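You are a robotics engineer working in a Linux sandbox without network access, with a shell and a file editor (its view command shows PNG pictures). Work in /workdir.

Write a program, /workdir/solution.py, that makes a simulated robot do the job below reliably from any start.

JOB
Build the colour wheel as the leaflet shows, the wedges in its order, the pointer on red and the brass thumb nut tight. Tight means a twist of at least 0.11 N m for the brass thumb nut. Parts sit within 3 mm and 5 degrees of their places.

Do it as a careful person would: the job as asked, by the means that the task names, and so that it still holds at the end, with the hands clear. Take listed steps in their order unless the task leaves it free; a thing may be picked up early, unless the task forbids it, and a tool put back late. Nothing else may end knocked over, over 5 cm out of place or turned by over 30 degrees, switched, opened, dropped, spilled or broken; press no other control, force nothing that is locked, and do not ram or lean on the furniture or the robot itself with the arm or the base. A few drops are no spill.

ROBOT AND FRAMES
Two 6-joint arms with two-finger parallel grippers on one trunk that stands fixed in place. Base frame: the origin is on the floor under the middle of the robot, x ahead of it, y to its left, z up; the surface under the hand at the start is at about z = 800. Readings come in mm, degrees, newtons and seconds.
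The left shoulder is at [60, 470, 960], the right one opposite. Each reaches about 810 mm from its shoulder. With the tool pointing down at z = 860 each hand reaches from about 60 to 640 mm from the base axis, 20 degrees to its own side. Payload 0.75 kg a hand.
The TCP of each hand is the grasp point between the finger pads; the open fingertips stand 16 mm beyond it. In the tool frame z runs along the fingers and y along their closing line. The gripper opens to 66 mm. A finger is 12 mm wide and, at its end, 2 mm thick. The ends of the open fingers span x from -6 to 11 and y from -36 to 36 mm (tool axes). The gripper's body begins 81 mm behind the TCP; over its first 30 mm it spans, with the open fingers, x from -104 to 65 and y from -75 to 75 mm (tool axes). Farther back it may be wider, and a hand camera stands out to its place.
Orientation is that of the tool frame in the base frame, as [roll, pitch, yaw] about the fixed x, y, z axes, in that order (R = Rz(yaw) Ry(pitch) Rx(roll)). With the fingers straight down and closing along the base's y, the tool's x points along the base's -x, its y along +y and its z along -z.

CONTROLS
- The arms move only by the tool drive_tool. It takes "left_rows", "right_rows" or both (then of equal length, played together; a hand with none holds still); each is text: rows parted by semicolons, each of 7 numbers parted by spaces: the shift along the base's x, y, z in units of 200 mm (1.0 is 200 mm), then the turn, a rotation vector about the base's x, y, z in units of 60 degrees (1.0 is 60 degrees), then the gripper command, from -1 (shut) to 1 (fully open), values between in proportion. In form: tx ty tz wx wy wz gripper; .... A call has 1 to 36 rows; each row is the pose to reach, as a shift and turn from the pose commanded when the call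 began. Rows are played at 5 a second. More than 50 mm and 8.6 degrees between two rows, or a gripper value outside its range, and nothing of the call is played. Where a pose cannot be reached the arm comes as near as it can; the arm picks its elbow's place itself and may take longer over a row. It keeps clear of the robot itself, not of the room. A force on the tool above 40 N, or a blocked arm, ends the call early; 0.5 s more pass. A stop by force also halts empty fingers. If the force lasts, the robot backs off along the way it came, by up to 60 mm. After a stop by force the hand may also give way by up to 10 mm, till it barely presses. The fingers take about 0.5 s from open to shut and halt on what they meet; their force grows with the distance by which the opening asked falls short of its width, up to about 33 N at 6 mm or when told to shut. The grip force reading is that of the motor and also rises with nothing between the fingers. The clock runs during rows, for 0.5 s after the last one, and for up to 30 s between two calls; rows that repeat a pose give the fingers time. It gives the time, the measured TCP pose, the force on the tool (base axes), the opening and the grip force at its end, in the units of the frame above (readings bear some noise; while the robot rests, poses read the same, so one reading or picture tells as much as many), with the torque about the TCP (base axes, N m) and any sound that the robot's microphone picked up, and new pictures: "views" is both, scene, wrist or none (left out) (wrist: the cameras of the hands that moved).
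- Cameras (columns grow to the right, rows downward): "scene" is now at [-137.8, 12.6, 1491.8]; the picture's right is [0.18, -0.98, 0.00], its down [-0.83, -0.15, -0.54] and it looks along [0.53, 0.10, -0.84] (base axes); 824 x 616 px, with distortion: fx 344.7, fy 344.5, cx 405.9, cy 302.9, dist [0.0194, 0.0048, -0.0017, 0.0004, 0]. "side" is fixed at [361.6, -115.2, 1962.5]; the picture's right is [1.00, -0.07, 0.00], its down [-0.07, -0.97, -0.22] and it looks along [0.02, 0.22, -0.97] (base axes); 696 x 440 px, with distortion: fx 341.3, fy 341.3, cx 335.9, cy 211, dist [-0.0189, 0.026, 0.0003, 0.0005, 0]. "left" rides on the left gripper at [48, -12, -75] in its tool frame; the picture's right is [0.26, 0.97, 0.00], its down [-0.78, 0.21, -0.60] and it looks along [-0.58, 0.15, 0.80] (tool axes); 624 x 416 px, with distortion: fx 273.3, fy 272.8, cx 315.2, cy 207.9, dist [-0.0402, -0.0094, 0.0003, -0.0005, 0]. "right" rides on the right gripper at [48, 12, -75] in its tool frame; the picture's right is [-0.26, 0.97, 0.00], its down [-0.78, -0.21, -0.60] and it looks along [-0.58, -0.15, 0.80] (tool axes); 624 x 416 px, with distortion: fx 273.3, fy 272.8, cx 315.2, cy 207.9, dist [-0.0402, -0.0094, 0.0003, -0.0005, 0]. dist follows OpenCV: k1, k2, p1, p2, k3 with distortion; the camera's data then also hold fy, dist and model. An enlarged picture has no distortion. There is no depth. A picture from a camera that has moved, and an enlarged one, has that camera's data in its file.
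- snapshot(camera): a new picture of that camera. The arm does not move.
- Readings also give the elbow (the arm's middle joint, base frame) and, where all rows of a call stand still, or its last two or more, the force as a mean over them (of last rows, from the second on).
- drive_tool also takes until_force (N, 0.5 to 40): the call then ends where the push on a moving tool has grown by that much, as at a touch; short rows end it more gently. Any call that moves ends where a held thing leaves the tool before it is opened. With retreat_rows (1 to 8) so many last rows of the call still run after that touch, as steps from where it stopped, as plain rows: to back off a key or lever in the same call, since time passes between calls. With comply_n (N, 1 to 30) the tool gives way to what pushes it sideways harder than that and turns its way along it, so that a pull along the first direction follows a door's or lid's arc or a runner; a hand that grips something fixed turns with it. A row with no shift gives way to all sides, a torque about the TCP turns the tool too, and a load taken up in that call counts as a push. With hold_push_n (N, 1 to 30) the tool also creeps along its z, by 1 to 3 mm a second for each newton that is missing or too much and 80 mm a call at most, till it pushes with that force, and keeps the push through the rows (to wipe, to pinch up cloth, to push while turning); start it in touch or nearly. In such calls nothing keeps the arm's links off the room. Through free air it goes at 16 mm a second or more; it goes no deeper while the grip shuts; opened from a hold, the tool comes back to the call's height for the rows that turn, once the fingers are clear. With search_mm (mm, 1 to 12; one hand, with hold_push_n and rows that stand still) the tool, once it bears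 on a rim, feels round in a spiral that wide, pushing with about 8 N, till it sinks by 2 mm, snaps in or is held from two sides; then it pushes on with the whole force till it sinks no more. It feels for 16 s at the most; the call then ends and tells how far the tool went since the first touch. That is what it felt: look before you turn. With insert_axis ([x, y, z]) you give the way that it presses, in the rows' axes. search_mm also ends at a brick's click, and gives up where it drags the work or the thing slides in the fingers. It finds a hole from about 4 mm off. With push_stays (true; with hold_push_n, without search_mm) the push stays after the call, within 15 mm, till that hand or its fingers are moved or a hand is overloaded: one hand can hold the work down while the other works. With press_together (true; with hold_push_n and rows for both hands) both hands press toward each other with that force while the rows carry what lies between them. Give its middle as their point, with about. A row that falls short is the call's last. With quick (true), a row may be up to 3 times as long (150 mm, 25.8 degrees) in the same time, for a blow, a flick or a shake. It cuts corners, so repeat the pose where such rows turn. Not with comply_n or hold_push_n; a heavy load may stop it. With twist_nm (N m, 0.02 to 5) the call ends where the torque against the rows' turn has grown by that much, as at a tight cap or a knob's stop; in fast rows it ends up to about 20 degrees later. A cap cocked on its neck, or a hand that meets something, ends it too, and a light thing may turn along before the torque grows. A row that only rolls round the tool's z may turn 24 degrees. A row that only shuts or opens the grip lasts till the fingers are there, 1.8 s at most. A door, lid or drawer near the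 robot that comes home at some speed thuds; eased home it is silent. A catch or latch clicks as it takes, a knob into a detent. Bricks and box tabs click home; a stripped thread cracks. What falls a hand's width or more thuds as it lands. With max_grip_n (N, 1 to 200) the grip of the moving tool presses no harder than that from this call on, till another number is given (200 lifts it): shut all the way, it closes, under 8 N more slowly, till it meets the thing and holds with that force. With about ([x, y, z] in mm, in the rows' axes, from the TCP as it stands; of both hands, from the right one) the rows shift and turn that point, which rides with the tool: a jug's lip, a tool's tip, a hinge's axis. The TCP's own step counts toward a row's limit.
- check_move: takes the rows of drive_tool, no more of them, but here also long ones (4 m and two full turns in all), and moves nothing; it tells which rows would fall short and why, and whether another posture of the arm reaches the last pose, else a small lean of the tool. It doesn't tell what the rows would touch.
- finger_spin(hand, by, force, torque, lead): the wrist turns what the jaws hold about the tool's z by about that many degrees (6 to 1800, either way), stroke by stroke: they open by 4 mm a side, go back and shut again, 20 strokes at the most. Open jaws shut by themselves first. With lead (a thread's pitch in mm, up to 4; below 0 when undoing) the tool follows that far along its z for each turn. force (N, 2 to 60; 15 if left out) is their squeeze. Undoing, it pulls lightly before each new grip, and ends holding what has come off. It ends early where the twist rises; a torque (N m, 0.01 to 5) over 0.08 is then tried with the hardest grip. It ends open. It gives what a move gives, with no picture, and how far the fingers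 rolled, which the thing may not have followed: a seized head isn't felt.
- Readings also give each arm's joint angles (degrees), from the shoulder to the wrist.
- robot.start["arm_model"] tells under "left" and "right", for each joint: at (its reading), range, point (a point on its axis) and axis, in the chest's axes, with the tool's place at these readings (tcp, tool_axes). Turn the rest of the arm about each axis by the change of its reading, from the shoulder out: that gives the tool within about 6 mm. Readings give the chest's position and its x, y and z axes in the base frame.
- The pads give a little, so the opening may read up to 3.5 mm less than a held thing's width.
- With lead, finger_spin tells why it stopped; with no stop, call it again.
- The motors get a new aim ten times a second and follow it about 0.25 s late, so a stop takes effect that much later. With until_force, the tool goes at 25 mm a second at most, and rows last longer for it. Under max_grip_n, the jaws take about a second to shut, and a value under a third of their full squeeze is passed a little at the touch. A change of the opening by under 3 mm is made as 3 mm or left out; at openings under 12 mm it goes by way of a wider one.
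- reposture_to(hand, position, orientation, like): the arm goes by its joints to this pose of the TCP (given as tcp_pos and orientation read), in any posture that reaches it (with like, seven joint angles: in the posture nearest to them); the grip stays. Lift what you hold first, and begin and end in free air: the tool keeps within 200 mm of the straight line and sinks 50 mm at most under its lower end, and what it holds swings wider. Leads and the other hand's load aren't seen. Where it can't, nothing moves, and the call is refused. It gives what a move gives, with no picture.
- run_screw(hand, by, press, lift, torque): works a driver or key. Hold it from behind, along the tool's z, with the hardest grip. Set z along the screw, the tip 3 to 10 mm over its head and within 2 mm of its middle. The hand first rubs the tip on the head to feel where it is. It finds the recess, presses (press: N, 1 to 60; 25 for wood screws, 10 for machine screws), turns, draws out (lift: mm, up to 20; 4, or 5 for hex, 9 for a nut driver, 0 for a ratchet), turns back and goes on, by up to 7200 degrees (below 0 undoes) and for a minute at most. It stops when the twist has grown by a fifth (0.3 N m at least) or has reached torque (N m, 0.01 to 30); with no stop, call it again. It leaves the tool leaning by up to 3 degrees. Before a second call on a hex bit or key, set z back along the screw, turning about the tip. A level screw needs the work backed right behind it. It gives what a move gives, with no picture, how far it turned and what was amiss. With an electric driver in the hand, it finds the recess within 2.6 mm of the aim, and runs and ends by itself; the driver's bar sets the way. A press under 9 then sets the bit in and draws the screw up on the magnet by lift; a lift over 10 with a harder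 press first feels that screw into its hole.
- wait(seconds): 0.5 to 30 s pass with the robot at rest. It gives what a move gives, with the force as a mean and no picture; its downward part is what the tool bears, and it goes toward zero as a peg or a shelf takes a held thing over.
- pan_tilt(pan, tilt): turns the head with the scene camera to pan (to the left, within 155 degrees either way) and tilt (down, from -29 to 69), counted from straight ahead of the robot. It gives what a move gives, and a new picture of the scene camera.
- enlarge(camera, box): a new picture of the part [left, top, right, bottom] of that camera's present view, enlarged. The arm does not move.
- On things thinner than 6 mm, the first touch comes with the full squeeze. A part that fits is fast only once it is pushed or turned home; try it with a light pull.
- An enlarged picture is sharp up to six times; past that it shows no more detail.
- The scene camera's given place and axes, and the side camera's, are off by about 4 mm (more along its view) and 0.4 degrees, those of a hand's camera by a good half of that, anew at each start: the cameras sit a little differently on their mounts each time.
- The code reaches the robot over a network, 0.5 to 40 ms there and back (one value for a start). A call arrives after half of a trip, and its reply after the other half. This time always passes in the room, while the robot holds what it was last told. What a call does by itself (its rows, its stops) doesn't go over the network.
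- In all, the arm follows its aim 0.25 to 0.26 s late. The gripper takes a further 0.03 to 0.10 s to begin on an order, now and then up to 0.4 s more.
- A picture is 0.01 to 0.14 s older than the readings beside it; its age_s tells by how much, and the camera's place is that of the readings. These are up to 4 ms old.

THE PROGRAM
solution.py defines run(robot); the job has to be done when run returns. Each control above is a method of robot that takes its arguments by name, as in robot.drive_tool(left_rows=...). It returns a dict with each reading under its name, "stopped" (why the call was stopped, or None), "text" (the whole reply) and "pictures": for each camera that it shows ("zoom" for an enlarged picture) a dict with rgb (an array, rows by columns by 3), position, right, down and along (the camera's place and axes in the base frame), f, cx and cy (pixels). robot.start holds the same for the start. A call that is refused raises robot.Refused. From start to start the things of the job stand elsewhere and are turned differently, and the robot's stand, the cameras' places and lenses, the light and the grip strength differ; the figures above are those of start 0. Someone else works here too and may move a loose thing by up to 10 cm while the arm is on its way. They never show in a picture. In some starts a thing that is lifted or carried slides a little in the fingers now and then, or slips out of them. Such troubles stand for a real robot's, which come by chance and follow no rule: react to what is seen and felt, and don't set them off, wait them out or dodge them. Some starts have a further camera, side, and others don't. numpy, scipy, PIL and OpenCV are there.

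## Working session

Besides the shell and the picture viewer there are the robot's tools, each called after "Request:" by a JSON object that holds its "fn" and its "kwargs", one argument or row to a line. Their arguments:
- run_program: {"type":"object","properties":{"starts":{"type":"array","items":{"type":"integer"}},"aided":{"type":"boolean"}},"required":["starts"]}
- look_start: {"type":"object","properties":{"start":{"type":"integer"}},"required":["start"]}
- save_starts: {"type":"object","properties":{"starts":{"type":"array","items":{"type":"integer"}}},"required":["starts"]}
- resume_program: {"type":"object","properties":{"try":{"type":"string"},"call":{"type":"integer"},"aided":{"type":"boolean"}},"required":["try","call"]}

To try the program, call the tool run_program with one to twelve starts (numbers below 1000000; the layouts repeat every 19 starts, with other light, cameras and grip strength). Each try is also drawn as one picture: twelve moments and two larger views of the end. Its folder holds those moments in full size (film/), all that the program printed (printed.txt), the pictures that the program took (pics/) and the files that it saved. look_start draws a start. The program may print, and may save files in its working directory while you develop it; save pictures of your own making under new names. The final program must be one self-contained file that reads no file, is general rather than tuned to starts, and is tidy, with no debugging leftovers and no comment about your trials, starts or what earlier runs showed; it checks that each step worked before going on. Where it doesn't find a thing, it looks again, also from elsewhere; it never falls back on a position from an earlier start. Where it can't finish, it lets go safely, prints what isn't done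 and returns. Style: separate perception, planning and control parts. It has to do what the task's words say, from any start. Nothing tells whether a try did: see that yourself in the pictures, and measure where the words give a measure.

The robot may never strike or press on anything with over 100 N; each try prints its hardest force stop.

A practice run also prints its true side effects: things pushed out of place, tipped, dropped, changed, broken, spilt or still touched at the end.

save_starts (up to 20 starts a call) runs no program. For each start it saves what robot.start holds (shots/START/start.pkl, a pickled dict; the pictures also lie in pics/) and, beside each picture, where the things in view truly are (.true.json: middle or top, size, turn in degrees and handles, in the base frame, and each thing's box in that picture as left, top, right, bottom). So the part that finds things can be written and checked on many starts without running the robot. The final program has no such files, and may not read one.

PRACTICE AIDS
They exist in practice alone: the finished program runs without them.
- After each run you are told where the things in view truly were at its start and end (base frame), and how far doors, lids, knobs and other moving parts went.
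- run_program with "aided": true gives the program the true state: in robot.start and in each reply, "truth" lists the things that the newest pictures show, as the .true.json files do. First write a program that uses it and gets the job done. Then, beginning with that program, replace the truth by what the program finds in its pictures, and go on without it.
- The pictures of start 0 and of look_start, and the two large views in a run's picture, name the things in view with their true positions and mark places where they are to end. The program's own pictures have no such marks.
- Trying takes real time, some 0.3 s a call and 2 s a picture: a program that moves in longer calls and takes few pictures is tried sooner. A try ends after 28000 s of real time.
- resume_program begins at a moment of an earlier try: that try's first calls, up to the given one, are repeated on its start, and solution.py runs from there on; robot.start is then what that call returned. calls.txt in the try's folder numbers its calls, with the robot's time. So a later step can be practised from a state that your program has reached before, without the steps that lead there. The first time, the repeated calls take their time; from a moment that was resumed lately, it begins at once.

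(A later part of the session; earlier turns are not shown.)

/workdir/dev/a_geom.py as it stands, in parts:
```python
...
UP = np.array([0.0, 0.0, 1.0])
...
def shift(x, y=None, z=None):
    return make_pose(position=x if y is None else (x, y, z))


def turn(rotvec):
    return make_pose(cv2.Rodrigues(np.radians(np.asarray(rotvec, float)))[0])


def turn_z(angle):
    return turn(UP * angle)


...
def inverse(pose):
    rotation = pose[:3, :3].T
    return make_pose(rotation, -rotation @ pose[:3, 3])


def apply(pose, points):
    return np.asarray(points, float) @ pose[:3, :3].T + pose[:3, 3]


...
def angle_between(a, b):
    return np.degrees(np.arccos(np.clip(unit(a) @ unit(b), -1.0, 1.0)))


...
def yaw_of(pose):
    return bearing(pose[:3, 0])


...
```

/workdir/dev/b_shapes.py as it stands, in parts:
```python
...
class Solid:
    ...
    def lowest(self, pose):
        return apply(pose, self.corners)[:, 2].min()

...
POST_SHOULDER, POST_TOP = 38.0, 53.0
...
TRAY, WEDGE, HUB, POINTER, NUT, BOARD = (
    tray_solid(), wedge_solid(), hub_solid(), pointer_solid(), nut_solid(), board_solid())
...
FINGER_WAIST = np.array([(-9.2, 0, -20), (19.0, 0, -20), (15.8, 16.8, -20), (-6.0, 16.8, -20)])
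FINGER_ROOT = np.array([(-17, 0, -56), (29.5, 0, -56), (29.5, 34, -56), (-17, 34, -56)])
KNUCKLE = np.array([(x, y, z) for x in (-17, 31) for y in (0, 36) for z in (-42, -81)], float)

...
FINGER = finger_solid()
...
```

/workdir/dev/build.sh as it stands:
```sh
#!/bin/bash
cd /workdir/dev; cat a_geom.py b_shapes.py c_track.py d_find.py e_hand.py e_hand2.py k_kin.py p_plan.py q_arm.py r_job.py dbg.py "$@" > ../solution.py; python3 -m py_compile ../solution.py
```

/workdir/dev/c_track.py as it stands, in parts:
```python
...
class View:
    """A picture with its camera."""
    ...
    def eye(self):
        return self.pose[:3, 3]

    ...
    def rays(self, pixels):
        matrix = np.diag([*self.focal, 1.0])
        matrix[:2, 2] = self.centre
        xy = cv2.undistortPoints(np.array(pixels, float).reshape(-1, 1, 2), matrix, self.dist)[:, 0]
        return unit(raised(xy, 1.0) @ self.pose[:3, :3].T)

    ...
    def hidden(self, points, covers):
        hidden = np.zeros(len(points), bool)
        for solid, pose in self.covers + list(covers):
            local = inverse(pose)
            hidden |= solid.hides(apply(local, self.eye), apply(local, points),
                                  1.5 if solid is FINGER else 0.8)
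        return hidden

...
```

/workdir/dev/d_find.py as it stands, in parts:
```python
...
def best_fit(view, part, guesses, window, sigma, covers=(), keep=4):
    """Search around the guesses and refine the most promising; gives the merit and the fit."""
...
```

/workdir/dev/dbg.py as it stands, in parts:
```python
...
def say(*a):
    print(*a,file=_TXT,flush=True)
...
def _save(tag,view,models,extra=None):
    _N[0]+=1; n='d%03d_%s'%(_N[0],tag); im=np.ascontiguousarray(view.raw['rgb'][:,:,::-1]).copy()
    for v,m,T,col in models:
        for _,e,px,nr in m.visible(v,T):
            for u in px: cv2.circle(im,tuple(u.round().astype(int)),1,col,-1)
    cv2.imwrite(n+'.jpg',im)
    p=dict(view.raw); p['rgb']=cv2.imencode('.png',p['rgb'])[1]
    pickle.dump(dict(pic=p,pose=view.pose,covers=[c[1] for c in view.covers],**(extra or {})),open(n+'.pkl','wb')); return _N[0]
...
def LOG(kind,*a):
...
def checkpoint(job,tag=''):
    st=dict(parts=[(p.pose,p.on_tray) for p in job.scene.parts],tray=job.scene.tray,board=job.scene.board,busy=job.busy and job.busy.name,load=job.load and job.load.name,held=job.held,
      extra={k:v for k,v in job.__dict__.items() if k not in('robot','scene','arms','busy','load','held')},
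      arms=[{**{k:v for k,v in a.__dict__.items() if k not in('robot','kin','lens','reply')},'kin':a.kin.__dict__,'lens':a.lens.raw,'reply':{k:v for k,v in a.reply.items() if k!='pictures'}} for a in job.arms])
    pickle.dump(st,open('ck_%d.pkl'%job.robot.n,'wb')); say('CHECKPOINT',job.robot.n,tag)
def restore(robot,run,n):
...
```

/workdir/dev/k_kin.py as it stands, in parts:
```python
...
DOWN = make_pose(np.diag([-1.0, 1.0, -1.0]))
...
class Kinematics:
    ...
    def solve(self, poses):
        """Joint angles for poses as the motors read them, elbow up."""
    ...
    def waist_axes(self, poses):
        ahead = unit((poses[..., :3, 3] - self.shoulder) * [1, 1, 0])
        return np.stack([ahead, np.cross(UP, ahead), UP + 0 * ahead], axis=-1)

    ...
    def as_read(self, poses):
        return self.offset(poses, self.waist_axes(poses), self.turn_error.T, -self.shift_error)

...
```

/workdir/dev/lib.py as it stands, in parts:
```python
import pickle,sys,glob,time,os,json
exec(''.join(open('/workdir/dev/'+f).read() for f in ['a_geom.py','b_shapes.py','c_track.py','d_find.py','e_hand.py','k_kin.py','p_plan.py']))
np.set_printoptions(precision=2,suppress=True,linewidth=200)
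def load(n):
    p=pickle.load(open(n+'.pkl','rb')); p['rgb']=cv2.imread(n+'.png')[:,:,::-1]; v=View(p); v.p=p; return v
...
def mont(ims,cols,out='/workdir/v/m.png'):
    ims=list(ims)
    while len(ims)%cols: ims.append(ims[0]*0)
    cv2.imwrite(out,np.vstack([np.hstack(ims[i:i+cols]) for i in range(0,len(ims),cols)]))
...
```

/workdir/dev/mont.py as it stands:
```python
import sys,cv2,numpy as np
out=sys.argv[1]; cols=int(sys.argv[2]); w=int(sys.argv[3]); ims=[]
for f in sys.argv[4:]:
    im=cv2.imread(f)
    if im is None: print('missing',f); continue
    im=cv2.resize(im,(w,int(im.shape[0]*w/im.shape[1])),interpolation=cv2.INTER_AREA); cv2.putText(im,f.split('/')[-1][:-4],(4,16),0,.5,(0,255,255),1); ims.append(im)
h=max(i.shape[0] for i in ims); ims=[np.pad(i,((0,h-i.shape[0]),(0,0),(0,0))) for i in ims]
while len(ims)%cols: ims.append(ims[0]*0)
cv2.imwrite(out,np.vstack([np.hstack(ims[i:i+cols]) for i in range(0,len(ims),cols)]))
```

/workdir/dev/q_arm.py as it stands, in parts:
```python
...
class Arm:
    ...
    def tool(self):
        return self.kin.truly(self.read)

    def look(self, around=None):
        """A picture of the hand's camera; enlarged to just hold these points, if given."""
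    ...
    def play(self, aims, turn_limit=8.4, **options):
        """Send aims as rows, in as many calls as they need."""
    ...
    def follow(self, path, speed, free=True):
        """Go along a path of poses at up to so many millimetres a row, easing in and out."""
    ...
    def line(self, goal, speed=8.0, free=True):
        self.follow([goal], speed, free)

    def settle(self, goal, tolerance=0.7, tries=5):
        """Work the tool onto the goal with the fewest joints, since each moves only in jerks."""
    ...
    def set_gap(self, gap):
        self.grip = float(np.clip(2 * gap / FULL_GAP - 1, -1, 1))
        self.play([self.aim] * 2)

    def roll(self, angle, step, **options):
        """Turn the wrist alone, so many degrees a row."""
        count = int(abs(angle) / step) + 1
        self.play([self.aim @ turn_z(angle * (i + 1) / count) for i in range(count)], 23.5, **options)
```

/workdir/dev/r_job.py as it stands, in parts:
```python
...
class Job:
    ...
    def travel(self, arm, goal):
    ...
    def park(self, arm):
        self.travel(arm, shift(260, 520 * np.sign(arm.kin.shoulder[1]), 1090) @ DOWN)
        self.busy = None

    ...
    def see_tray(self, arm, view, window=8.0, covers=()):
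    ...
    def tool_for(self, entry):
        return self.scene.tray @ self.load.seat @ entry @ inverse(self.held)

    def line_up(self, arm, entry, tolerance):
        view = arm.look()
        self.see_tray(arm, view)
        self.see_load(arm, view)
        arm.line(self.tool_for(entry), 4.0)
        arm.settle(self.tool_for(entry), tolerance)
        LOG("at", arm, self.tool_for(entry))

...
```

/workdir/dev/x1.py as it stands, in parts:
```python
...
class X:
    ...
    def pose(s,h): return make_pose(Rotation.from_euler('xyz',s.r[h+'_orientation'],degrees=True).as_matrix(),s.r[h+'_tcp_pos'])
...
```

```bash
cd /workdir/runs; ls; for s in 6 18; do echo ---- $s; sed -n '/CHECKPOINT/,$p' 011_start$s/log.txt | cut -c1-330; done
```

```text
002_start4
003_start6
004_start7
005_start19
005_start20
005_start31
005_start32
006_start7
007_start6
007_start7
008_start4
008_start6
008_start7
009_start6
010_start6
011_start17
011_start18
011_start6
---- 6
CHECKPOINT 72 screw
26 tray l 0.81 214 [-0.  -0.6 -0. ] [ 0.3 -0.2 -0.1] t 146.2
27 held 0.60/0.60 31 [-4.4  1.   9.6] [-1.1  0.5  1.5] [-0.5 -0.4 -0. ] gap 26.2
   at [-0.6  0.7 -1. ] [ 0.1  0.3 -0.3] F [1.6, -1.6, 3.9]
28 tray l 0.81 200 [-0.   0.1 -0. ] [ 0.2  0.2 -0.3] t 148.2
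29 held 0.62/0.62 32 [-4.5  1.   9.8] [-0.1  0.   0.2] [-0.2  0.2 -0. ] gap 26.2
   at [-0.1 -0.  -1.2] [ 0.  -0.1  0.3] F [-12.1, 16.5, -4.5]
30 down rel [0.1 0.4 9.1] [ -0.1   0.8 100.3] traymove [ 0.3 -0.1 -0.1] 0.85 0.85 F [2.6, -6.5, 9.9]
[{'name': 'brass thumb nut', 'centre': [366.0, 20.0, 879.0], 'size': [28.0, 28.0, 16.0], 'yaw': -179.0, 'tilt': 5, 'foot_top_z': [870.0, 889.0]}]
q6 -154.7 lag 0.2 Tz -0.03 F [2.6, -6.5, 9.9] gap 26.2 gf 27 z 891.0 t 152
q6 -55.0 lag 0.5 Tz 0.09 F [-3.9, 2.6, 11.8] gap 26.2 gf 28 z 889.2 t 153 colou [368.0, 19.0, 843.0] y-91 t0 white [384.0, 18.0, 857.0] y-92 t0 brass [368.0, 19.0, 878.0] y80 t0
q6 44.8 lag 0.7 Tz 0.01 F [-3.7, 9.6, 3.1] gap 26.2 gf 27 z 888.3 t 155 colou [370.0, 17.0, 843.0] y-92 t0 white [385.0, 16.0, 857.0] y-93 t0 brass [370.0, 17.0, 878.0] y-21 t0
q6 144.6 lag 0.9 Tz 0.03 F [-6.9, 8.6, -0.3] gap 26.2 gf 27 z 887.7 t 157 colou [364.0, 16.0, 843.0] y-97 t0 white [379.0, 14.0, 857.0] y-97 t0 brass [364.0, 16.0, 878.0] y-121 t0
31 tray l 0.82 230 [-2.6 -4.3 -0.8] [-0.1 -0.1 -4.8] t 162.5
nut 0.7842287318283291 [0.1 0.4 7.8]
   at [-0.3  0.1  0.8] [-0.  -0.  -0.1] F [1.5, -0.8, 1.8]
shut q6 -141.1 lag 0.1 Tz 0.00 F [-7.8, 12.8, 0.1] gap 27.6 gf 7 z 890.1 t 170
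q6 158.6 lag 0.4 Tz 0.07 F [3.9, -5.7, 6.6] gap 26.9 gf 5 z 889.2 t 175 colou [361.0, 17.0, 843.0] y-98 t0 white [377.0, 15.0, 857.0] y-99 t0 brass [361.0, 17.0, 877.0] y-50 t0
32 tray l 0.82 219 [-2.4  1.9  0.7] [ 0.1 -0.1 -2.6] t 180.1
nut 0.7311410177145724 [0.2 0.6 6.7]
   at [ 0.2 -1.2  1.8] [0.3 0.3 0.1] F [10.1, -15.2, -0.9]
shut q6 -139.9 lag -0.1 Tz -0.02 F [-1.1, 2.5, -1.7] gap 26.9 gf 5 z 891.0 t 188
q6 159.8 lag 0.2 Tz -0.03 F [7.5, -11.5, -0.7] gap 26.9 gf 6 z 891.5 t 192 colou [361.0, 17.0, 843.0] y86 t0 white [346.0, 18.0, 857.0] y85 t0 brass [361.0, 17.0, 876.0] y9 t0
33 tray l 0.74 201 [ 0.3 -0.2  0.3] [-0.1  0.2  3.6] t 197.1
nut 0.733724896709634 [-0.2  0.6  5.8]
   at [-0.3 -0.3 -0. ] [0.5 0.2 0.2] F [-7.2, 12.0, -1.0]
shut q6 -139.9 lag 0.2 Tz -0.06 F [-10.2, 16.3, -0.2] gap 26.9 gf 7 z 887.7 t 202
q6 159.6 lag 0.8 Tz 0.05 F [0.0, -0.1, 3.5] gap 26.9 gf 7 z 886.6 t 206 colou [361.0, 17.0, 843.0] y86 t0 white [345.0, 18.0, 857.0] y85 t0 brass [361.0, 17.0, 875.0] y70 t0
34 tray l 0.82 219 [-0.6  0.4 -0.6] [-0.1 -0.2  1.8] t 210.9
nut 0.7606857656970681 [ 0.2 -0.   5.1]
   at [ 0.  -0.3  0.8] [-0.2 -0.2 -0.1] F [11.4, -17.3, -1.1]
shut q6 -139.3 lag 0.1 Tz -0.01 F [9.7, -14.0, -0.6] gap 26.9 gf 7 z 888.4 t 218
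q6 160.1 lag 0.7 Tz 0.06 F [4.3, -7.1, -0.9] gap 26.9 gf 7 z 889.3 t 222 colou [361.0, 17.0, 844.0] y-151 t1 white [368.0, 3.0, 858.0] y-152 t1 brass [361.0, 17.0, 876.0] y129 t1
35 tray l 0.25 72 [ 0.1  0.3 -0.2] [-0.7 -1.7 -4.8] t 226.6
Traceback (most recent call last):
  File "solution.py", line 1665, in run
    for part in job.scene.parts[8:]: job.fit(part)
                                     ~~~~~~~^^^^^^
  File "solution.py", line 1561, in fit
    return self.screw_on(arm, step.entry)
           ~~~~~~~~~~~~~^^^^^^^^^^^^^^^^^
  File "solution.py", line 1650, in screw_on
    v=arm.look(); self.see_tray(arm,v,covers=[(NUT,self.scene.tray@shift(0,0,8)@part.seat)])
                  ~~~~~~~~~~~~~^^^^^^^^^^^^^^^^^^^^^^^^^^^^^^^^^^^^^^^^^^^^^^^^^^^^^^^^^^^^^
  File "solution.py", line 1430, in see_tray
    raise Trouble("the base is not where it was")
<run_path>.Trouble: the base is not where it was

---- 18
CHECKPOINT 69 screw
26 tray l 0.84 257 [-1.2  0.  -0.2] [-0.2 -0.4 -0.1] t 138.8
27 held 0.59/0.59 31 [-1.5  0.5  9.2] [-0.4  0.1  0.4] [-0.2  1.1  0. ] gap 27.0
   at [-0.1  0.4 -0.3] [ 0.1 -0.1 -0.1] F [-0.1, 2.8, 1.8]
28 tray l 0.84 251 [-0.  -0.4  0.4] [-0.1 -0.  -0.1] t 140.8
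29 held 0.66/0.66 36 [-2.1  0.7 10.9] [-0.6  0.2  1.6] [-0.2 -8.4 -0.2] gap 27.0
   at [-0.2 -0.2  0. ] [ 0.2  0.1 -0.4] F [9.6, -13.5, -1.3]
30 down rel [ 1.3 -0.6 12.9] [-2.4  2.4 99. ] traymove [-1.3 -0.4 -1. ] 0.84 0.80 F [2.3, -4.8, 11.9]
[{'name': 'brass thumb nut', 'centre': [367.0, 69.0, 884.0], 'size': [28.0, 28.0, 16.0], 'yaw': 99.0, 'tilt': 2, 'foot_top_z': [875.0, 892.0]}]
q6 -149.9 lag -0.3 Tz -0.05 F [2.3, -4.8, 11.9] gap 27.0 gf 30 z 894.2 t 146
q6 -51.0 lag 0.8 Tz 0.03 F [0.2, -0.4, 3.7] gap 27.4 gf 30 z 888.9 t 148 colou [367.0, 69.0, 843.0] y-90 t0 white [383.0, 70.0, 857.0] y-89 t0 brass [367.0, 69.0, 878.0] y0 t0
q6 49.1 lag 0.7 Tz 0.04 F [-5.9, 9.3, 1.1] gap 27.0 gf 30 z 888.4 t 150 colou [367.0, 69.0, 843.0] y-91 t0 white [383.0, 69.0, 857.0] y-90 t0 brass [367.0, 69.0, 878.0] y-101 t0
q6 149.1 lag 0.7 Tz 0.11 F [4.4, -6.7, 4.5] gap 27.0 gf 30 z 887.8 t 152 colou [366.0, 69.0, 843.0] y-92 t0 white [382.0, 69.0, 857.0] y-91 t0 brass [366.0, 69.0, 878.0] y158 t0
31 tray l 0.83 246 [-1.8 -1.5 -1.1] [-0.   0.5 -2. ] t 155.8
nut 0.7628942411267048 [-0.1 -0.1  7.3]
   at [-0.   0.3  0.1] [-0.3 -0.4 -0. ] F [-6.8, 10.3, 0.1]
shut q6 -142.2 lag 0.1 Tz -0.04 F [2.2, -1.9, 4.6] gap 27.0 gf 7 z 889.8 t 161
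q6 157.5 lag 0.4 Tz 0.06 F [-5.0, 4.1, 3.3] gap 26.6 gf 7 z 888.6 t 166 colou [364.0, 69.0, 843.0] y-93 t0 white [380.0, 68.0, 857.0] y-93 t0 brass [364.0, 69.0, 877.0] y-137 t0
32 tray l 0.85 253 [-1.2 -0.1  0.9] [-0.1 -0.2 -1.3] t 170.2
nut 0.7547426242961064 [-0.1 -0.   6.4]
   at [0.1 0.8 1.1] [ 0.   0.2 -0.1] F [1.4, -2.2, -4.2]
shut q6 -139.0 lag 0.0 Tz 0.03 F [5.0, -8.1, 0.3] gap 27.0 gf 7 z 890.2 t 178
q6 160.6 lag 0.5 Tz 0.02 F [3.7, -4.8, 0.4] gap 26.6 gf 6 z 890.6 t 182 colou [364.0, 69.0, 843.0] y127 t0 white [351.0, 59.0, 857.0] y127 t0 brass [364.0, 69.0, 876.0] y-78 t0
33 tray l 0.67 202 [ 0.7  0.7 -0.2] [ 0.1  0.1 -5. ] t 186.2
nut 0.818095419531149 [-0.6  0.1  5.5]
   at [0.3 0.  0.5] [-0.1 -0.2  0.1] F [3.9, -6.0, -4.5]
shut q6 -138.9 lag -0.0 Tz -0.02 F [5.5, -7.9, 1.4] gap 26.6 gf 7 z 889.7 t 191
q6 160.4 lag 0.7 Tz 0.02 F [7.3, -11.2, -0.2] gap 26.6 gf 8 z 890.0 t 195 colou [365.0, 69.0, 843.0] y-89 t0 white [381.0, 70.0, 857.0] y-89 t0 brass [365.0, 70.0, 876.0] y-18 t0
34 tray l 0.90 260 [ 0.9 -0.1  0. ] [-0.   0.1  9.2] t 199.6
nut 0.7445607309090678 [-0.4  0.3  5.3]
   at [ 0.3 -0.5  1.5] [-0.3 -0.6  0.2] F [-0.4, -0.4, 3.7]
shut q6 -139.5 lag -0.1 Tz 0.02 F [-1.6, 3.2, 3.8] gap 26.6 gf 7 z 886.4 t 208
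q6 160.0 lag 0.4 Tz 0.11 F [-0.2, -1.0, 4.8] gap 26.6 gf 6 z 885.4 t 212 colou [364.0, 70.0, 843.0] y-91 t0 white [381.0, 70.0, 857.0] y-90 t0 brass [364.0, 70.0, 875.0] y42 t0
35 tray l 0.87 261 [-0.5  0.6  0.1] [ 0.   0.1 -1.4] t 216.2
nut 0.7182485804868007 [-0.6  0.1  4.8]
   at [0.3 0.4 0.1] [ 0.2 -0.4 -0.2] F [3.7, -5.6, -4.2]
shut q6 -139.0 lag -0.0 Tz 0.02 F [2.6, -5.1, 0.8] gap 26.6 gf 8 z 888.7 t 221
q6 160.4 lag 0.6 Tz 0.00 F [6.5, -8.7, 0.2] gap 26.6 gf 7 z 888.8 t 226 colou [366.0, 71.0, 843.0] y80 t0 white [349.0, 73.0, 857.0] y80 t0 brass [366.0, 71.0, 875.0] y102 t0
36 tray l 0.71 211 [1.4 0.6 0. ] [-0.1 -0.4 -9.8] t 230.8
nut 0.758201716408211 [0.1 0.1 4. ]
   at [-0.4 -0.3  0.1] [ 0.4  0.  -0. ] F [3.4, -4.2, -4.8]
shut q6 -139.5 lag -0.0 Tz 0.04 F [10.4, -13.8, 0.1] gap 26.6 gf 8 z 887.0 t 238
q6 159.8 lag 0.7 Tz -0.01 F [2.7, -1.9, -0.4] gap 26.6 gf 8 z 888.0 t 242 colou [367.0, 71.0, 844.0] y-174 t0 white [369.0, 55.0, 858.0] y-174 t0 brass [367.0, 71.0, 875.0] y162 t0
37 tray l 0.17 52 [ 1.5  0.2 -0.1] [1.  0.1 4.1] t 246.1
Traceback (most recent call last):
  File "solution.py", line 1665, in run
    for part in job.scene.parts[8:]: job.fit(part)
                                     ~~~~~~~^^^^^^
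  File "solution.py", line 1561, in fit
    return self.screw_on(arm, step.entry)
           ~~~~~~~~~~~~~^^^^^^^^^^^^^^^^^
  File "solution.py", line 1650, in screw_on
    v=arm.look(); self.see_tray(arm,v,covers=[(NUT,self.scene.tray@shift(0,0,8)@part.seat)])
                  ~~~~~~~~~~~~~^^^^^^^^^^^^^^^^^^^^^^^^^^^^^^^^^^^^^^^^^^^^^^^^^^^^^^^^^^^^^
  File "solution.py", line 1430, in see_tray
    raise Trouble("the base is not where it was")
<run_path>.Trouble: the base is not where it was
```

```bash
cd /workdir/runs; tail -40 011_start17/log.txt | cut -c1-300; ls 011_start6 011_start6/film
```

```text
survey hub 0.98 [233.1 391.3 824. ] 12
survey pointer 0.98 [ 329.2 -369.7  826. ] 1
survey nut 0.85 [314.7 355.6 820.5] 3
1 tray l 0.90 330 [ 4.3  6.5 -2.3] [0.6 2.9 2.9] t 26.2
2 tray r 0.95 349 [ 0.2  5.2 -1. ] [ 1.5  0.9 -0.2] t 40.8
== plan hub left 0.1 take lean 7 gap 66 seat
3 part hub 0.89/0.89 [232.7 379.9 819.1] tilt 12.8 [ -0.4 -11.4  -4.9] [-0.9 -0.1  0. ]
4 part hub 0.88/0.88 [232.1 380.  818.5] tilt 12.3 [-0.6  0.1 -0.5] [ 0.5 -0.  -0. ]
   at [ 0.8 -0.1  0.8] [ 0.   0.  -0.2] F [2.5, 0.7, 5.9]
   shut 49.0 50.0 33.4
5 held 0.95/0.95 51 [ 2.6  0.6 14.9] [-0.7  0.6  0.8] [0.6 0.  0.1] gap 48.8
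== plan hub left 0.0  seat
6 tray l 0.89 164 [-0.7  0.6 -1.1] [ 0.2 -1.1 -0. ] t 65.2
7 held 0.89/0.89 49 [ 2.7  0.6 14.7] [ 0.1 -0.  -0.1] [0.5 1.  0.1] gap 48.8
   at [-0.5  0.1 -0.8] [-0.2  0.1  0. ] F [7.3, -13.2, -1.6]
8 tray l 0.84 164 [ 0.1  0.1 -0.1] [0.1 0.  0. ] t 68.2
9 held 0.96/0.96 53 [ 2.7  0.5 14.7] [-0.  -0.  -0.1] [-0.1  0.1 -0. ] gap 48.8
   at [ 0.1 -0.  -0.8] [-0.1 -0.1 -0.1] F [-7.0, 13.5, -1.7]
10 down rel [ 0.2 -0.2  1.1] [ -0.7   0.  149.6] traymove [ 0.2 -0.4  0.1] 0.81 0.94 F [-7.5, 15.5, 4.2]
11 tray l 0.85 265 [-0.2 -0.   0.1] [-0.1 -0.1 -0.1] t 83.0
12 SEAT hub 1.00/1.00 [ 0.7 -0.2  2.4] [-0.3  0.5  0. ]
== plan pointer right 0.0 take lean 1 gap 36 seat
13 part pointer 0.86/0.86 [ 334.4 -374.   817.8] tilt 2.3 [ 5.2 -4.2 -8.2] [ 1.9 -1.3 -0.3]
14 part pointer 0.85/0.85 [ 334.8 -374.8  817.1] tilt 2.6 [ 0.3 -0.8 -0.7] [ 0.6  0.1 -0.3]
   at [-0.2 -0.2  1.1] [-0.3  0.   0.1] F [0.5, -0.5, 6.1]
   shut 17.0 18.0 33.1
15 held 0.12/0.86 11 [-20.2  -0.6  15. ] [-0.3 -0.6  2.4] [0.3 0.8 0.6] gap 17.0
Traceback (most recent call last):
  File "solution.py", line 1665, in run
    for part in job.scene.parts[8:]: job.fit(part)
                                     ~~~~~~~^^^^^^
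  File "solution.py", line 1552, in fit
    arm = self.pick(part)
  File "solution.py", line 1479, in pick
    self.see_load(arm, arm.look(), search=True)
    ~~~~~~~~~~~~~^^^^^^^^^^^^^^^^^^^^^^^^^^^^^^
  File "solution.py", line 1449, in see_load
    raise Trouble(f"the {self.load.name} is not in the fingers")
<run_path>.Trouble: the pointer is not in the fingers

011_start6:
calls.txt
ck_72.pkl
d001_tray.jpg
d001_tray.pkl
d002_tray.jpg
d002_tray.pkl
d003_hub.jpg
d003_hub.pkl
d004_hub.jpg
d004_hub.pkl
d005_held_hub.jpg
d005_held_hub.pkl
d006_tray.jpg
d006_tray.pkl
d007_held_hub.jpg
d007_held_hub.pkl
d008_tray.jpg
d008_tray.pkl
d009_held_hub.jpg
d009_held_hub.pkl
d010_down.jpg
d010_down.pkl
d011_tray.jpg
d011_tray.pkl
d012_seat_hub.jpg
d012_seat_hub.pkl
d013_pointer.jpg
d013_pointer.pkl
d014_pointer.jpg
d014_pointer.pkl
d015_held_pointer.jpg
d015_held_pointer.pkl
d016_tray.jpg
d016_tray.pkl
d017_held_pointer.jpg
d017_held_pointer.pkl
d018_tray.jpg
d018_tray.pkl
d019_held_pointer.jpg
d019_held_pointer.pkl
d020_down.jpg
d020_down.pkl
d021_tray.jpg
d021_tray.pkl
d022_seat_pointer.jpg
d022_seat_pointer.pkl
d023_nut.jpg
d023_nut.pkl
d024_nut.jpg
d024_nut.pkl
d025_held_nut.jpg
d025_held_nut.pkl
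d026_tray.jpg
d026_tray.pkl
d027_held_nut.jpg
d027_held_nut.pkl
d028_tray.jpg
d028_tray.pkl
d029_held_nut.jpg
d029_held_nut.pkl
d030_down.jpg
d030_down.pkl
d031_tray.jpg
d031_tray.pkl
d032_tray.jpg
d032_tray.pkl
d033_tray.jpg
d033_tray.pkl
d034_tray.jpg
d034_tray.pkl
d035_tray.jpg
d035_tray.pkl
film
film.png
log.txt
pics
printed.txt
solution.py

011_start6/film:
00_0s.png
01_12s.png
02_26s.png
03_46s.png
04_65s.png
05_77s.png
06_95s.png
07_114s.png
08_146s.png
09_175s.png
10_197s.png
11_233s.png
```

```bash
cd /workdir/runs; cat 011_start6/printed.txt | cut -c1-600; tail -12 011_start6/calls.txt | cut -c1-250; cd 011_start17; python3 ../../dev/mont.py /workdir/v/m.png 2 620 d014_pointer.jpg d015_held_pointer.jpg
```

```text
failed
119 210.9 s snapshot
120 212.2 s drive_tool
121 213.3 s drive_tool
122 214.5 s drive_tool
123 215.6 s drive_tool
124 217.6 s drive_tool
125 222.1 s drive_tool
126 222.1 s snapshot
127 223.2 s drive_tool
128 226.6 s drive_tool
129 226.6 s snapshot
130 232.6 s drive_tool
```

View /workdir/v/m.png

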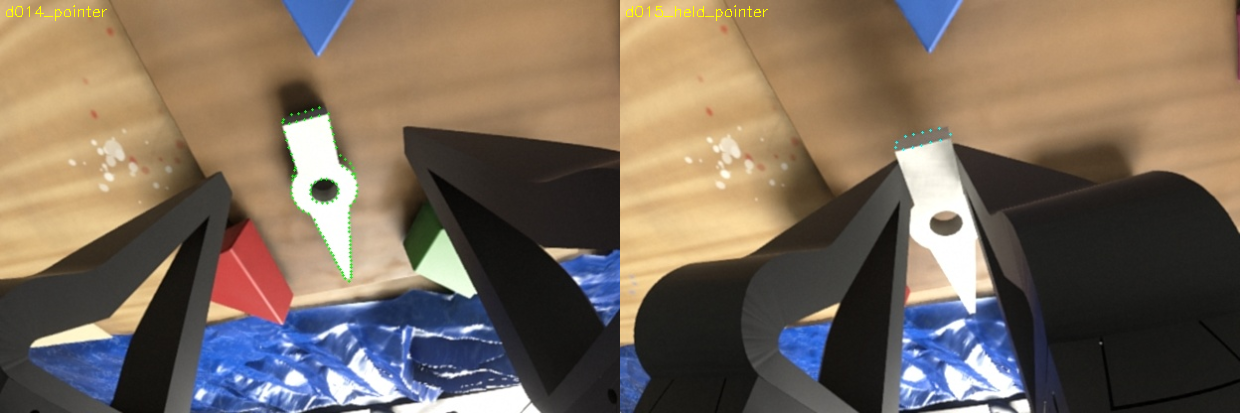

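```bash
cd /workdir/dev; cat >> lib.py <<'E'
exec(open('/workdir/dev/e_hand2.py').read())
def dload(f):
    d=pickle.load(open(f,'rb')); p=d['pic']; p['rgb']=cv2.imdecode(p['rgb'],1)[:,:,::-1]; v=View(p); v.p=p; v.pose=d['pose']; v.covers=[(FINGER,c) for c in d['covers']]; return v,d
E
cat > t14.py <<'E'
exec(open('/workdir/dev/lib.py').read())
ims=[]
for f in sys.argv[1:]:
    v,d=dload(f); im=np.ascontiguousarray(v.p['rgb'][:,:,::-1]).copy(); im=(255*(im/255.)**0.6).astype(np.uint8)
    ys,xs=np.mgrid[0:v.height:2,0:v.width:2]; px=np.c_[xs.ravel(),ys.ravel()]; r=v.rays(px); tool=d['tool']; 
    t=((tool[:3,3]+18*tool[:3,2]-v.eye)@tool[:3,2])/np.maximum(r@tool[:3,2],.05); P=v.eye+r*t[:,None]
    h=v.hidden(P,[]).reshape(xs.shape).astype(np.uint8); h=cv2.resize(h,(v.width,v.height),interpolation=0)
    cv2.drawContours(im,cv2.findContours(h,cv2.RETR_LIST,cv2.CHAIN_APPROX_NONE)[0],-1,(0,255,0),1); ims.append(im)
    print(apply(inverse(tool),v.eye))
mont(ims,2)
E
python3 t14.py ../runs/011_start17/d015*.pkl ../runs/011_start6/d015*.pkl ../runs/011_start6/d025*.pkl ../runs/011_start18/d015*.pkl
```

```text
[ 46.83  12.54 -70.56]
[ 49.03  11.15 -73.37]
[ 47.25 -10.53 -74.53]
[ 47.56  15.33 -74.96]
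```

View /workdir/v/m.png

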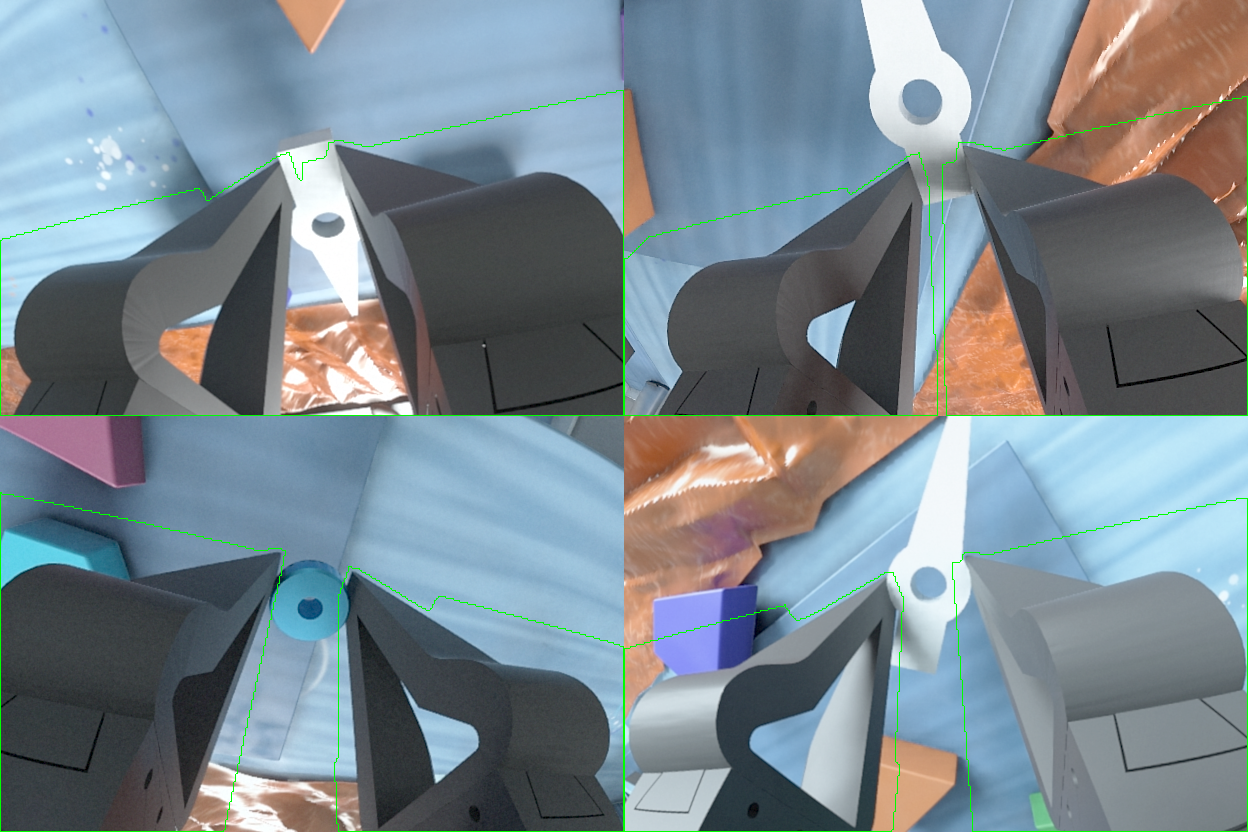

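```bash
cd /workdir/dev; sed -i "s/cv2.imdecode(p\['rgb'\],1)\[:,:,::-1\]/cv2.imdecode(p['rgb'],1)/" lib.py
python3 - <<'E'
s=open('b_shapes.py').read()
s=s.replace("FINGER_ROOT = np.array([(-17, 0, -56), (29.5, 0, -56), (29.5, 34, -56), (-17, 34, -56)])","FINGER_ROOT = np.array([(-17, 3, -56), (24, 3, -56), (26, 34, -56), (-17, 34, -56)])")
s=s.replace("KNUCKLE = np.array([(x, y, z) for x in (-17, 31) for y in (0, 36) for z in (-42, -81)], float)","KNUCKLE = np.array([(x, y, z) for x in (-17, 27) for y in (6, 36) for z in (-42, -81)], float)")
open('b_shapes.py','w').write(s)
s=open('c_track.py').read()
s=s.replace("1.5 if solid is FINGER else 0.8","1.0 if solid is FINGER else 0.8")
open('c_track.py','w').write(s)
E
python3 t14.py ../runs/011_start17/d015*.pkl ../runs/011_start6/d015*.pkl ../runs/011_start6/d025*.pkl ../runs/011_start18/d005*.pkl
```

```text
[ 46.83  12.54 -70.56]
[ 49.03  11.15 -73.37]
[ 47.25 -10.53 -74.53]
[ 49.84 -11.13 -74.04]
```

View /workdir/v/m.png

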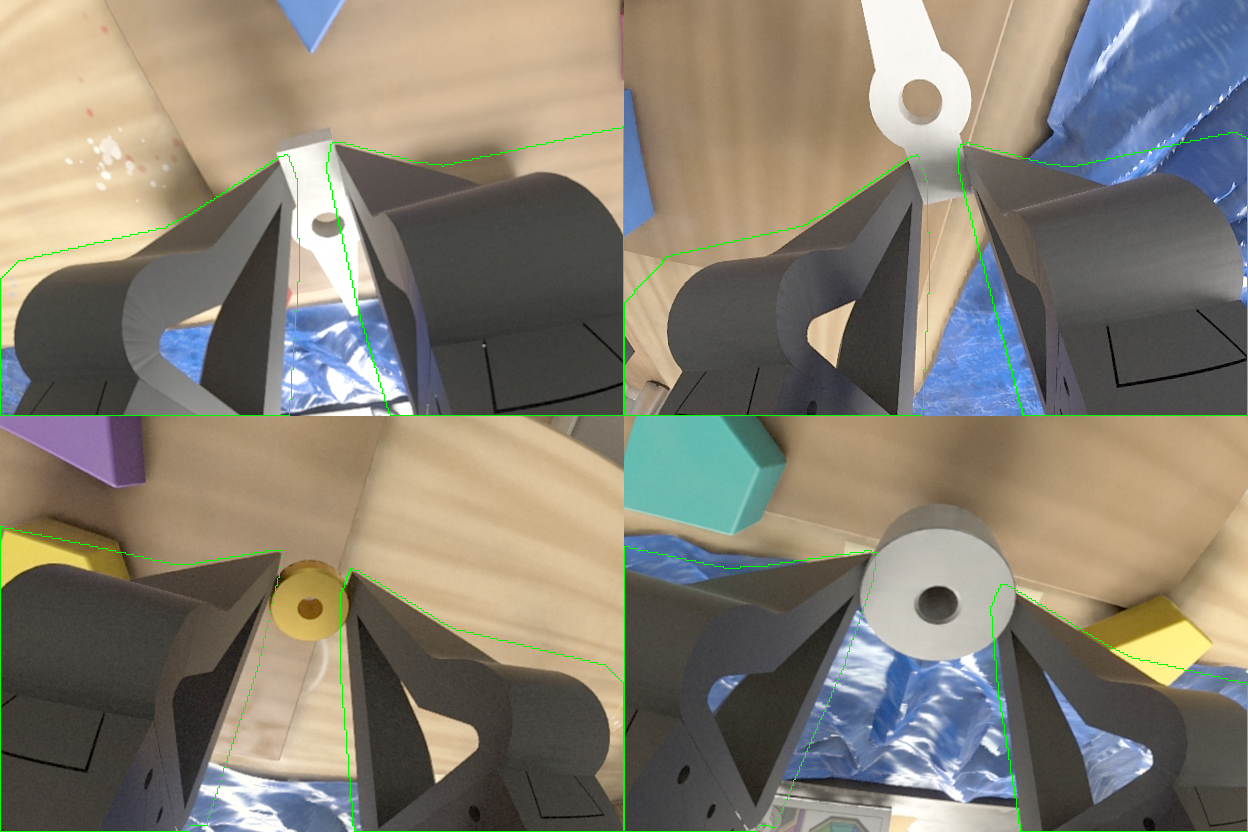

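```bash
cd /workdir/dev; cat > x5.py <<'E'
def tr(r):
    return ' '.join('%s %s y%.0f t%d'%(t['name'][:5],t['centre'],t['yaw'],t['tilt']) for t in r['truth'] if 'nut' in t['name'] or 'pointer' in t['name'] or 'base' in t['name'])
def st(arm): r=arm.reply; h=arm.name; return 'q6 %.1f lag %.2f Tw %.3f Fz %.1f gap %.1f gf %.0f xyz %s t %.0f'%(arm.kin.solve(arm.read)[5],(arm.kin.solve(arm.aim)-arm.kin.solve(arm.read))[5],arm.read[:3,2]@r[h+'_torque'],r[h+'_ft_force'][2],arm.gap,r[h+'_grip_force'],arm.tool[:3,3],r['clock'])
def screw_on(self,arm,entry):
    part=self.load; top=POST_TOP-part.solid.lowest(part.seat); R=self.robot; h=arm.name
    T=lambda: tr(R.snapshot(camera=h))
    q6=arm.kin.solve(arm.kin.as_read(self.tool_for(entry)))[5]; entry=entry@turn_z(q6+155)
    self.travel(arm,self.tool_for(shift(0,0,top+16)@entry))
    self.line_up(arm,shift(0,0,top+4)@entry,1.0)
    self.line_up(arm,shift(0,0,top+2.5)@entry,0.6)
    arm.line(self.tool_for(shift(0,0,top-8)@entry),2.0,free=False)
    say(st(arm),T())
    arm.follow([self.tool_for(shift(0,0,top-10)@entry@turn_z(-a)) for a in range(10,201,10)],30,free=False); say(st(arm),T())
    self.load=None
    height=8.0
    for k in range(14):
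        lean=LEANS[min(k,len(LEANS)-1)]
        arm.set_gap(36); arm.roll(-150-arm.kin.solve(arm.aim)[5],23)
        v=arm.look(); g=self.scene.tray@shift(0,0,height)@part.seat; self.see_tray(arm,v,covers=[(NUT,g)])
        m,f=best_fit(v,part,[g],3,[2,2,4,1,1,1]); rel=(inverse(self.scene.tray@part.seat)@f.pose)[:3,3]; height=rel[2]; say('nut',m,rel)
        goal=turn_z(yaw_of(arm.tool@DOWN))@DOWN; goal=turn(-lean*arm.kin.waist_axes(arm.tool)[:,1])@goal
        goal=shift(*self.scene.tray[:2,3],f.pose[2,3])@goal@shift(-0.7,0,-11)
        if np.linalg.norm(goal[:3,3]-arm.tool[:3,3])>1.3 or angle_between(goal[:3,2],arm.tool[:3,2])>1.5:
            arm.line(shift(3*UP)@goal,4.0); arm.line(goal,2.0); arm.settle(goal,0.8,2)
        LOG('at',arm,goal)
        arm.grip=-1; arm.play([arm.aim]*2,max_grip_n=8); say('shut',st(arm))
        arm.play([shift(-4*UP)@arm.aim]); say('press',st(arm))
        aim=arm.aim
        try: arm.roll(310,20,twist_nm=0.08); say(st(arm),T())
        except Trouble as e:
            say(st(arm),T()); say(arm.reply['text']); break
        arm.play([shift(3*UP)@arm.aim]); height-=1
    checkpoint(self,'seated')
    say(st(arm)); arm.play([arm.aim]*3); say(st(arm))
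    arm.grip=-1; arm.play([arm.aim]*2,max_grip_n=200)
    for k in range(14):
        arm.roll(2 if k<8 else 4,8); say(st(arm),T())
        if abs(arm.read[:3,2]@arm.reply[h+'_torque'])>0.45: break
    arm.set_gap(50); arm.line(shift(30*UP)@arm.tool); _save('end',arm.look(),[])
Job.screw_on=screw_on
LEANS=[0,0,6,12,12,16,0]
def run(robot):
    job=restore(robot,'011_start6',72); arm=job.arms[0]
    try: job.screw_on(arm,np.eye(4))
    except Exception: say(traceback.format_exc()); print('failed')
    job.park(job.busy)
E
./build.sh x5.py
```

```text
(no output)
```

Request:
{"fn": "resume_program", "kwargs": {
  "try": "011_start6",
  "call": 72,
  "aided": true
}}

```text
start 6: the program ran to its end; ended at 265 s after 96 calls; force stops 0; side effects: none; picture: runs/012_start6/film.png
truly, at the start (base frame, mm): colour wheel base middle [366.0, 20.0, 843.0], turned -90.0 degrees; red wedge middle [334.0, -206.0, 820.0], turned -90.0 degrees; orange wedge middle [283.0, 168.0, 820.0], turned -100.0 degrees; yellow wedge middle [354.0, 302.0, 820.0], turned -8.0 degrees; green wedge middle [289.0, -130.0, 820.0], turned 166.0 degrees; teal wedge middle [418.0, 175.0, 820.0], turned 0.0 degrees; blue wedge middle [302.0, -307.0, 820.0], turned -5.0 degrees; purple wedge middle [274.0, 308.0, 820.0], turned -18.0 degrees; pink wedge middle [416.0, -128.0, 820.0], turned 170.0 degrees; grey hub middle [439.0, 411.0, 823.0], turned -25.0 degrees; white pointer middle [446.0, -237.0, 814.0], turned 28.0 degrees; brass thumb nut middle [327.0, 405.0, 817.0], turned 81.0 degrees; colour wheel work board middle [366.0, 20.0, 804.0], turned -90.0 degrees
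truly, at the end (base frame, mm): colour wheel base middle [361.0, 24.0, 843.0], turned -96.0 degrees; red wedge middle [334.0, -206.0, 820.0], turned -90.0 degrees; orange wedge middle [283.0, 168.0, 820.0], turned -100.0 degrees; yellow wedge middle [354.0, 302.0, 820.0], turned -8.0 degrees; green wedge middle [289.0, -130.0, 820.0], turned 166.0 degrees; teal wedge middle [418.0, 175.0, 820.0], turned 0.0 degrees; blue wedge middle [302.0, -307.0, 820.0], turned -5.0 degrees; purple wedge middle [274.0, 308.0, 820.0], turned -18.0 degrees; pink wedge middle [416.0, -128.0, 820.0], turned 170.0 degrees; grey hub middle [361.0, 25.0, 838.0], turned 58.0 degrees; white pointer middle [370.0, 11.0, 857.0], turned -144.0 degrees; brass thumb nut middle [361.0, 24.0, 874.0], turned -129.0 degrees
```

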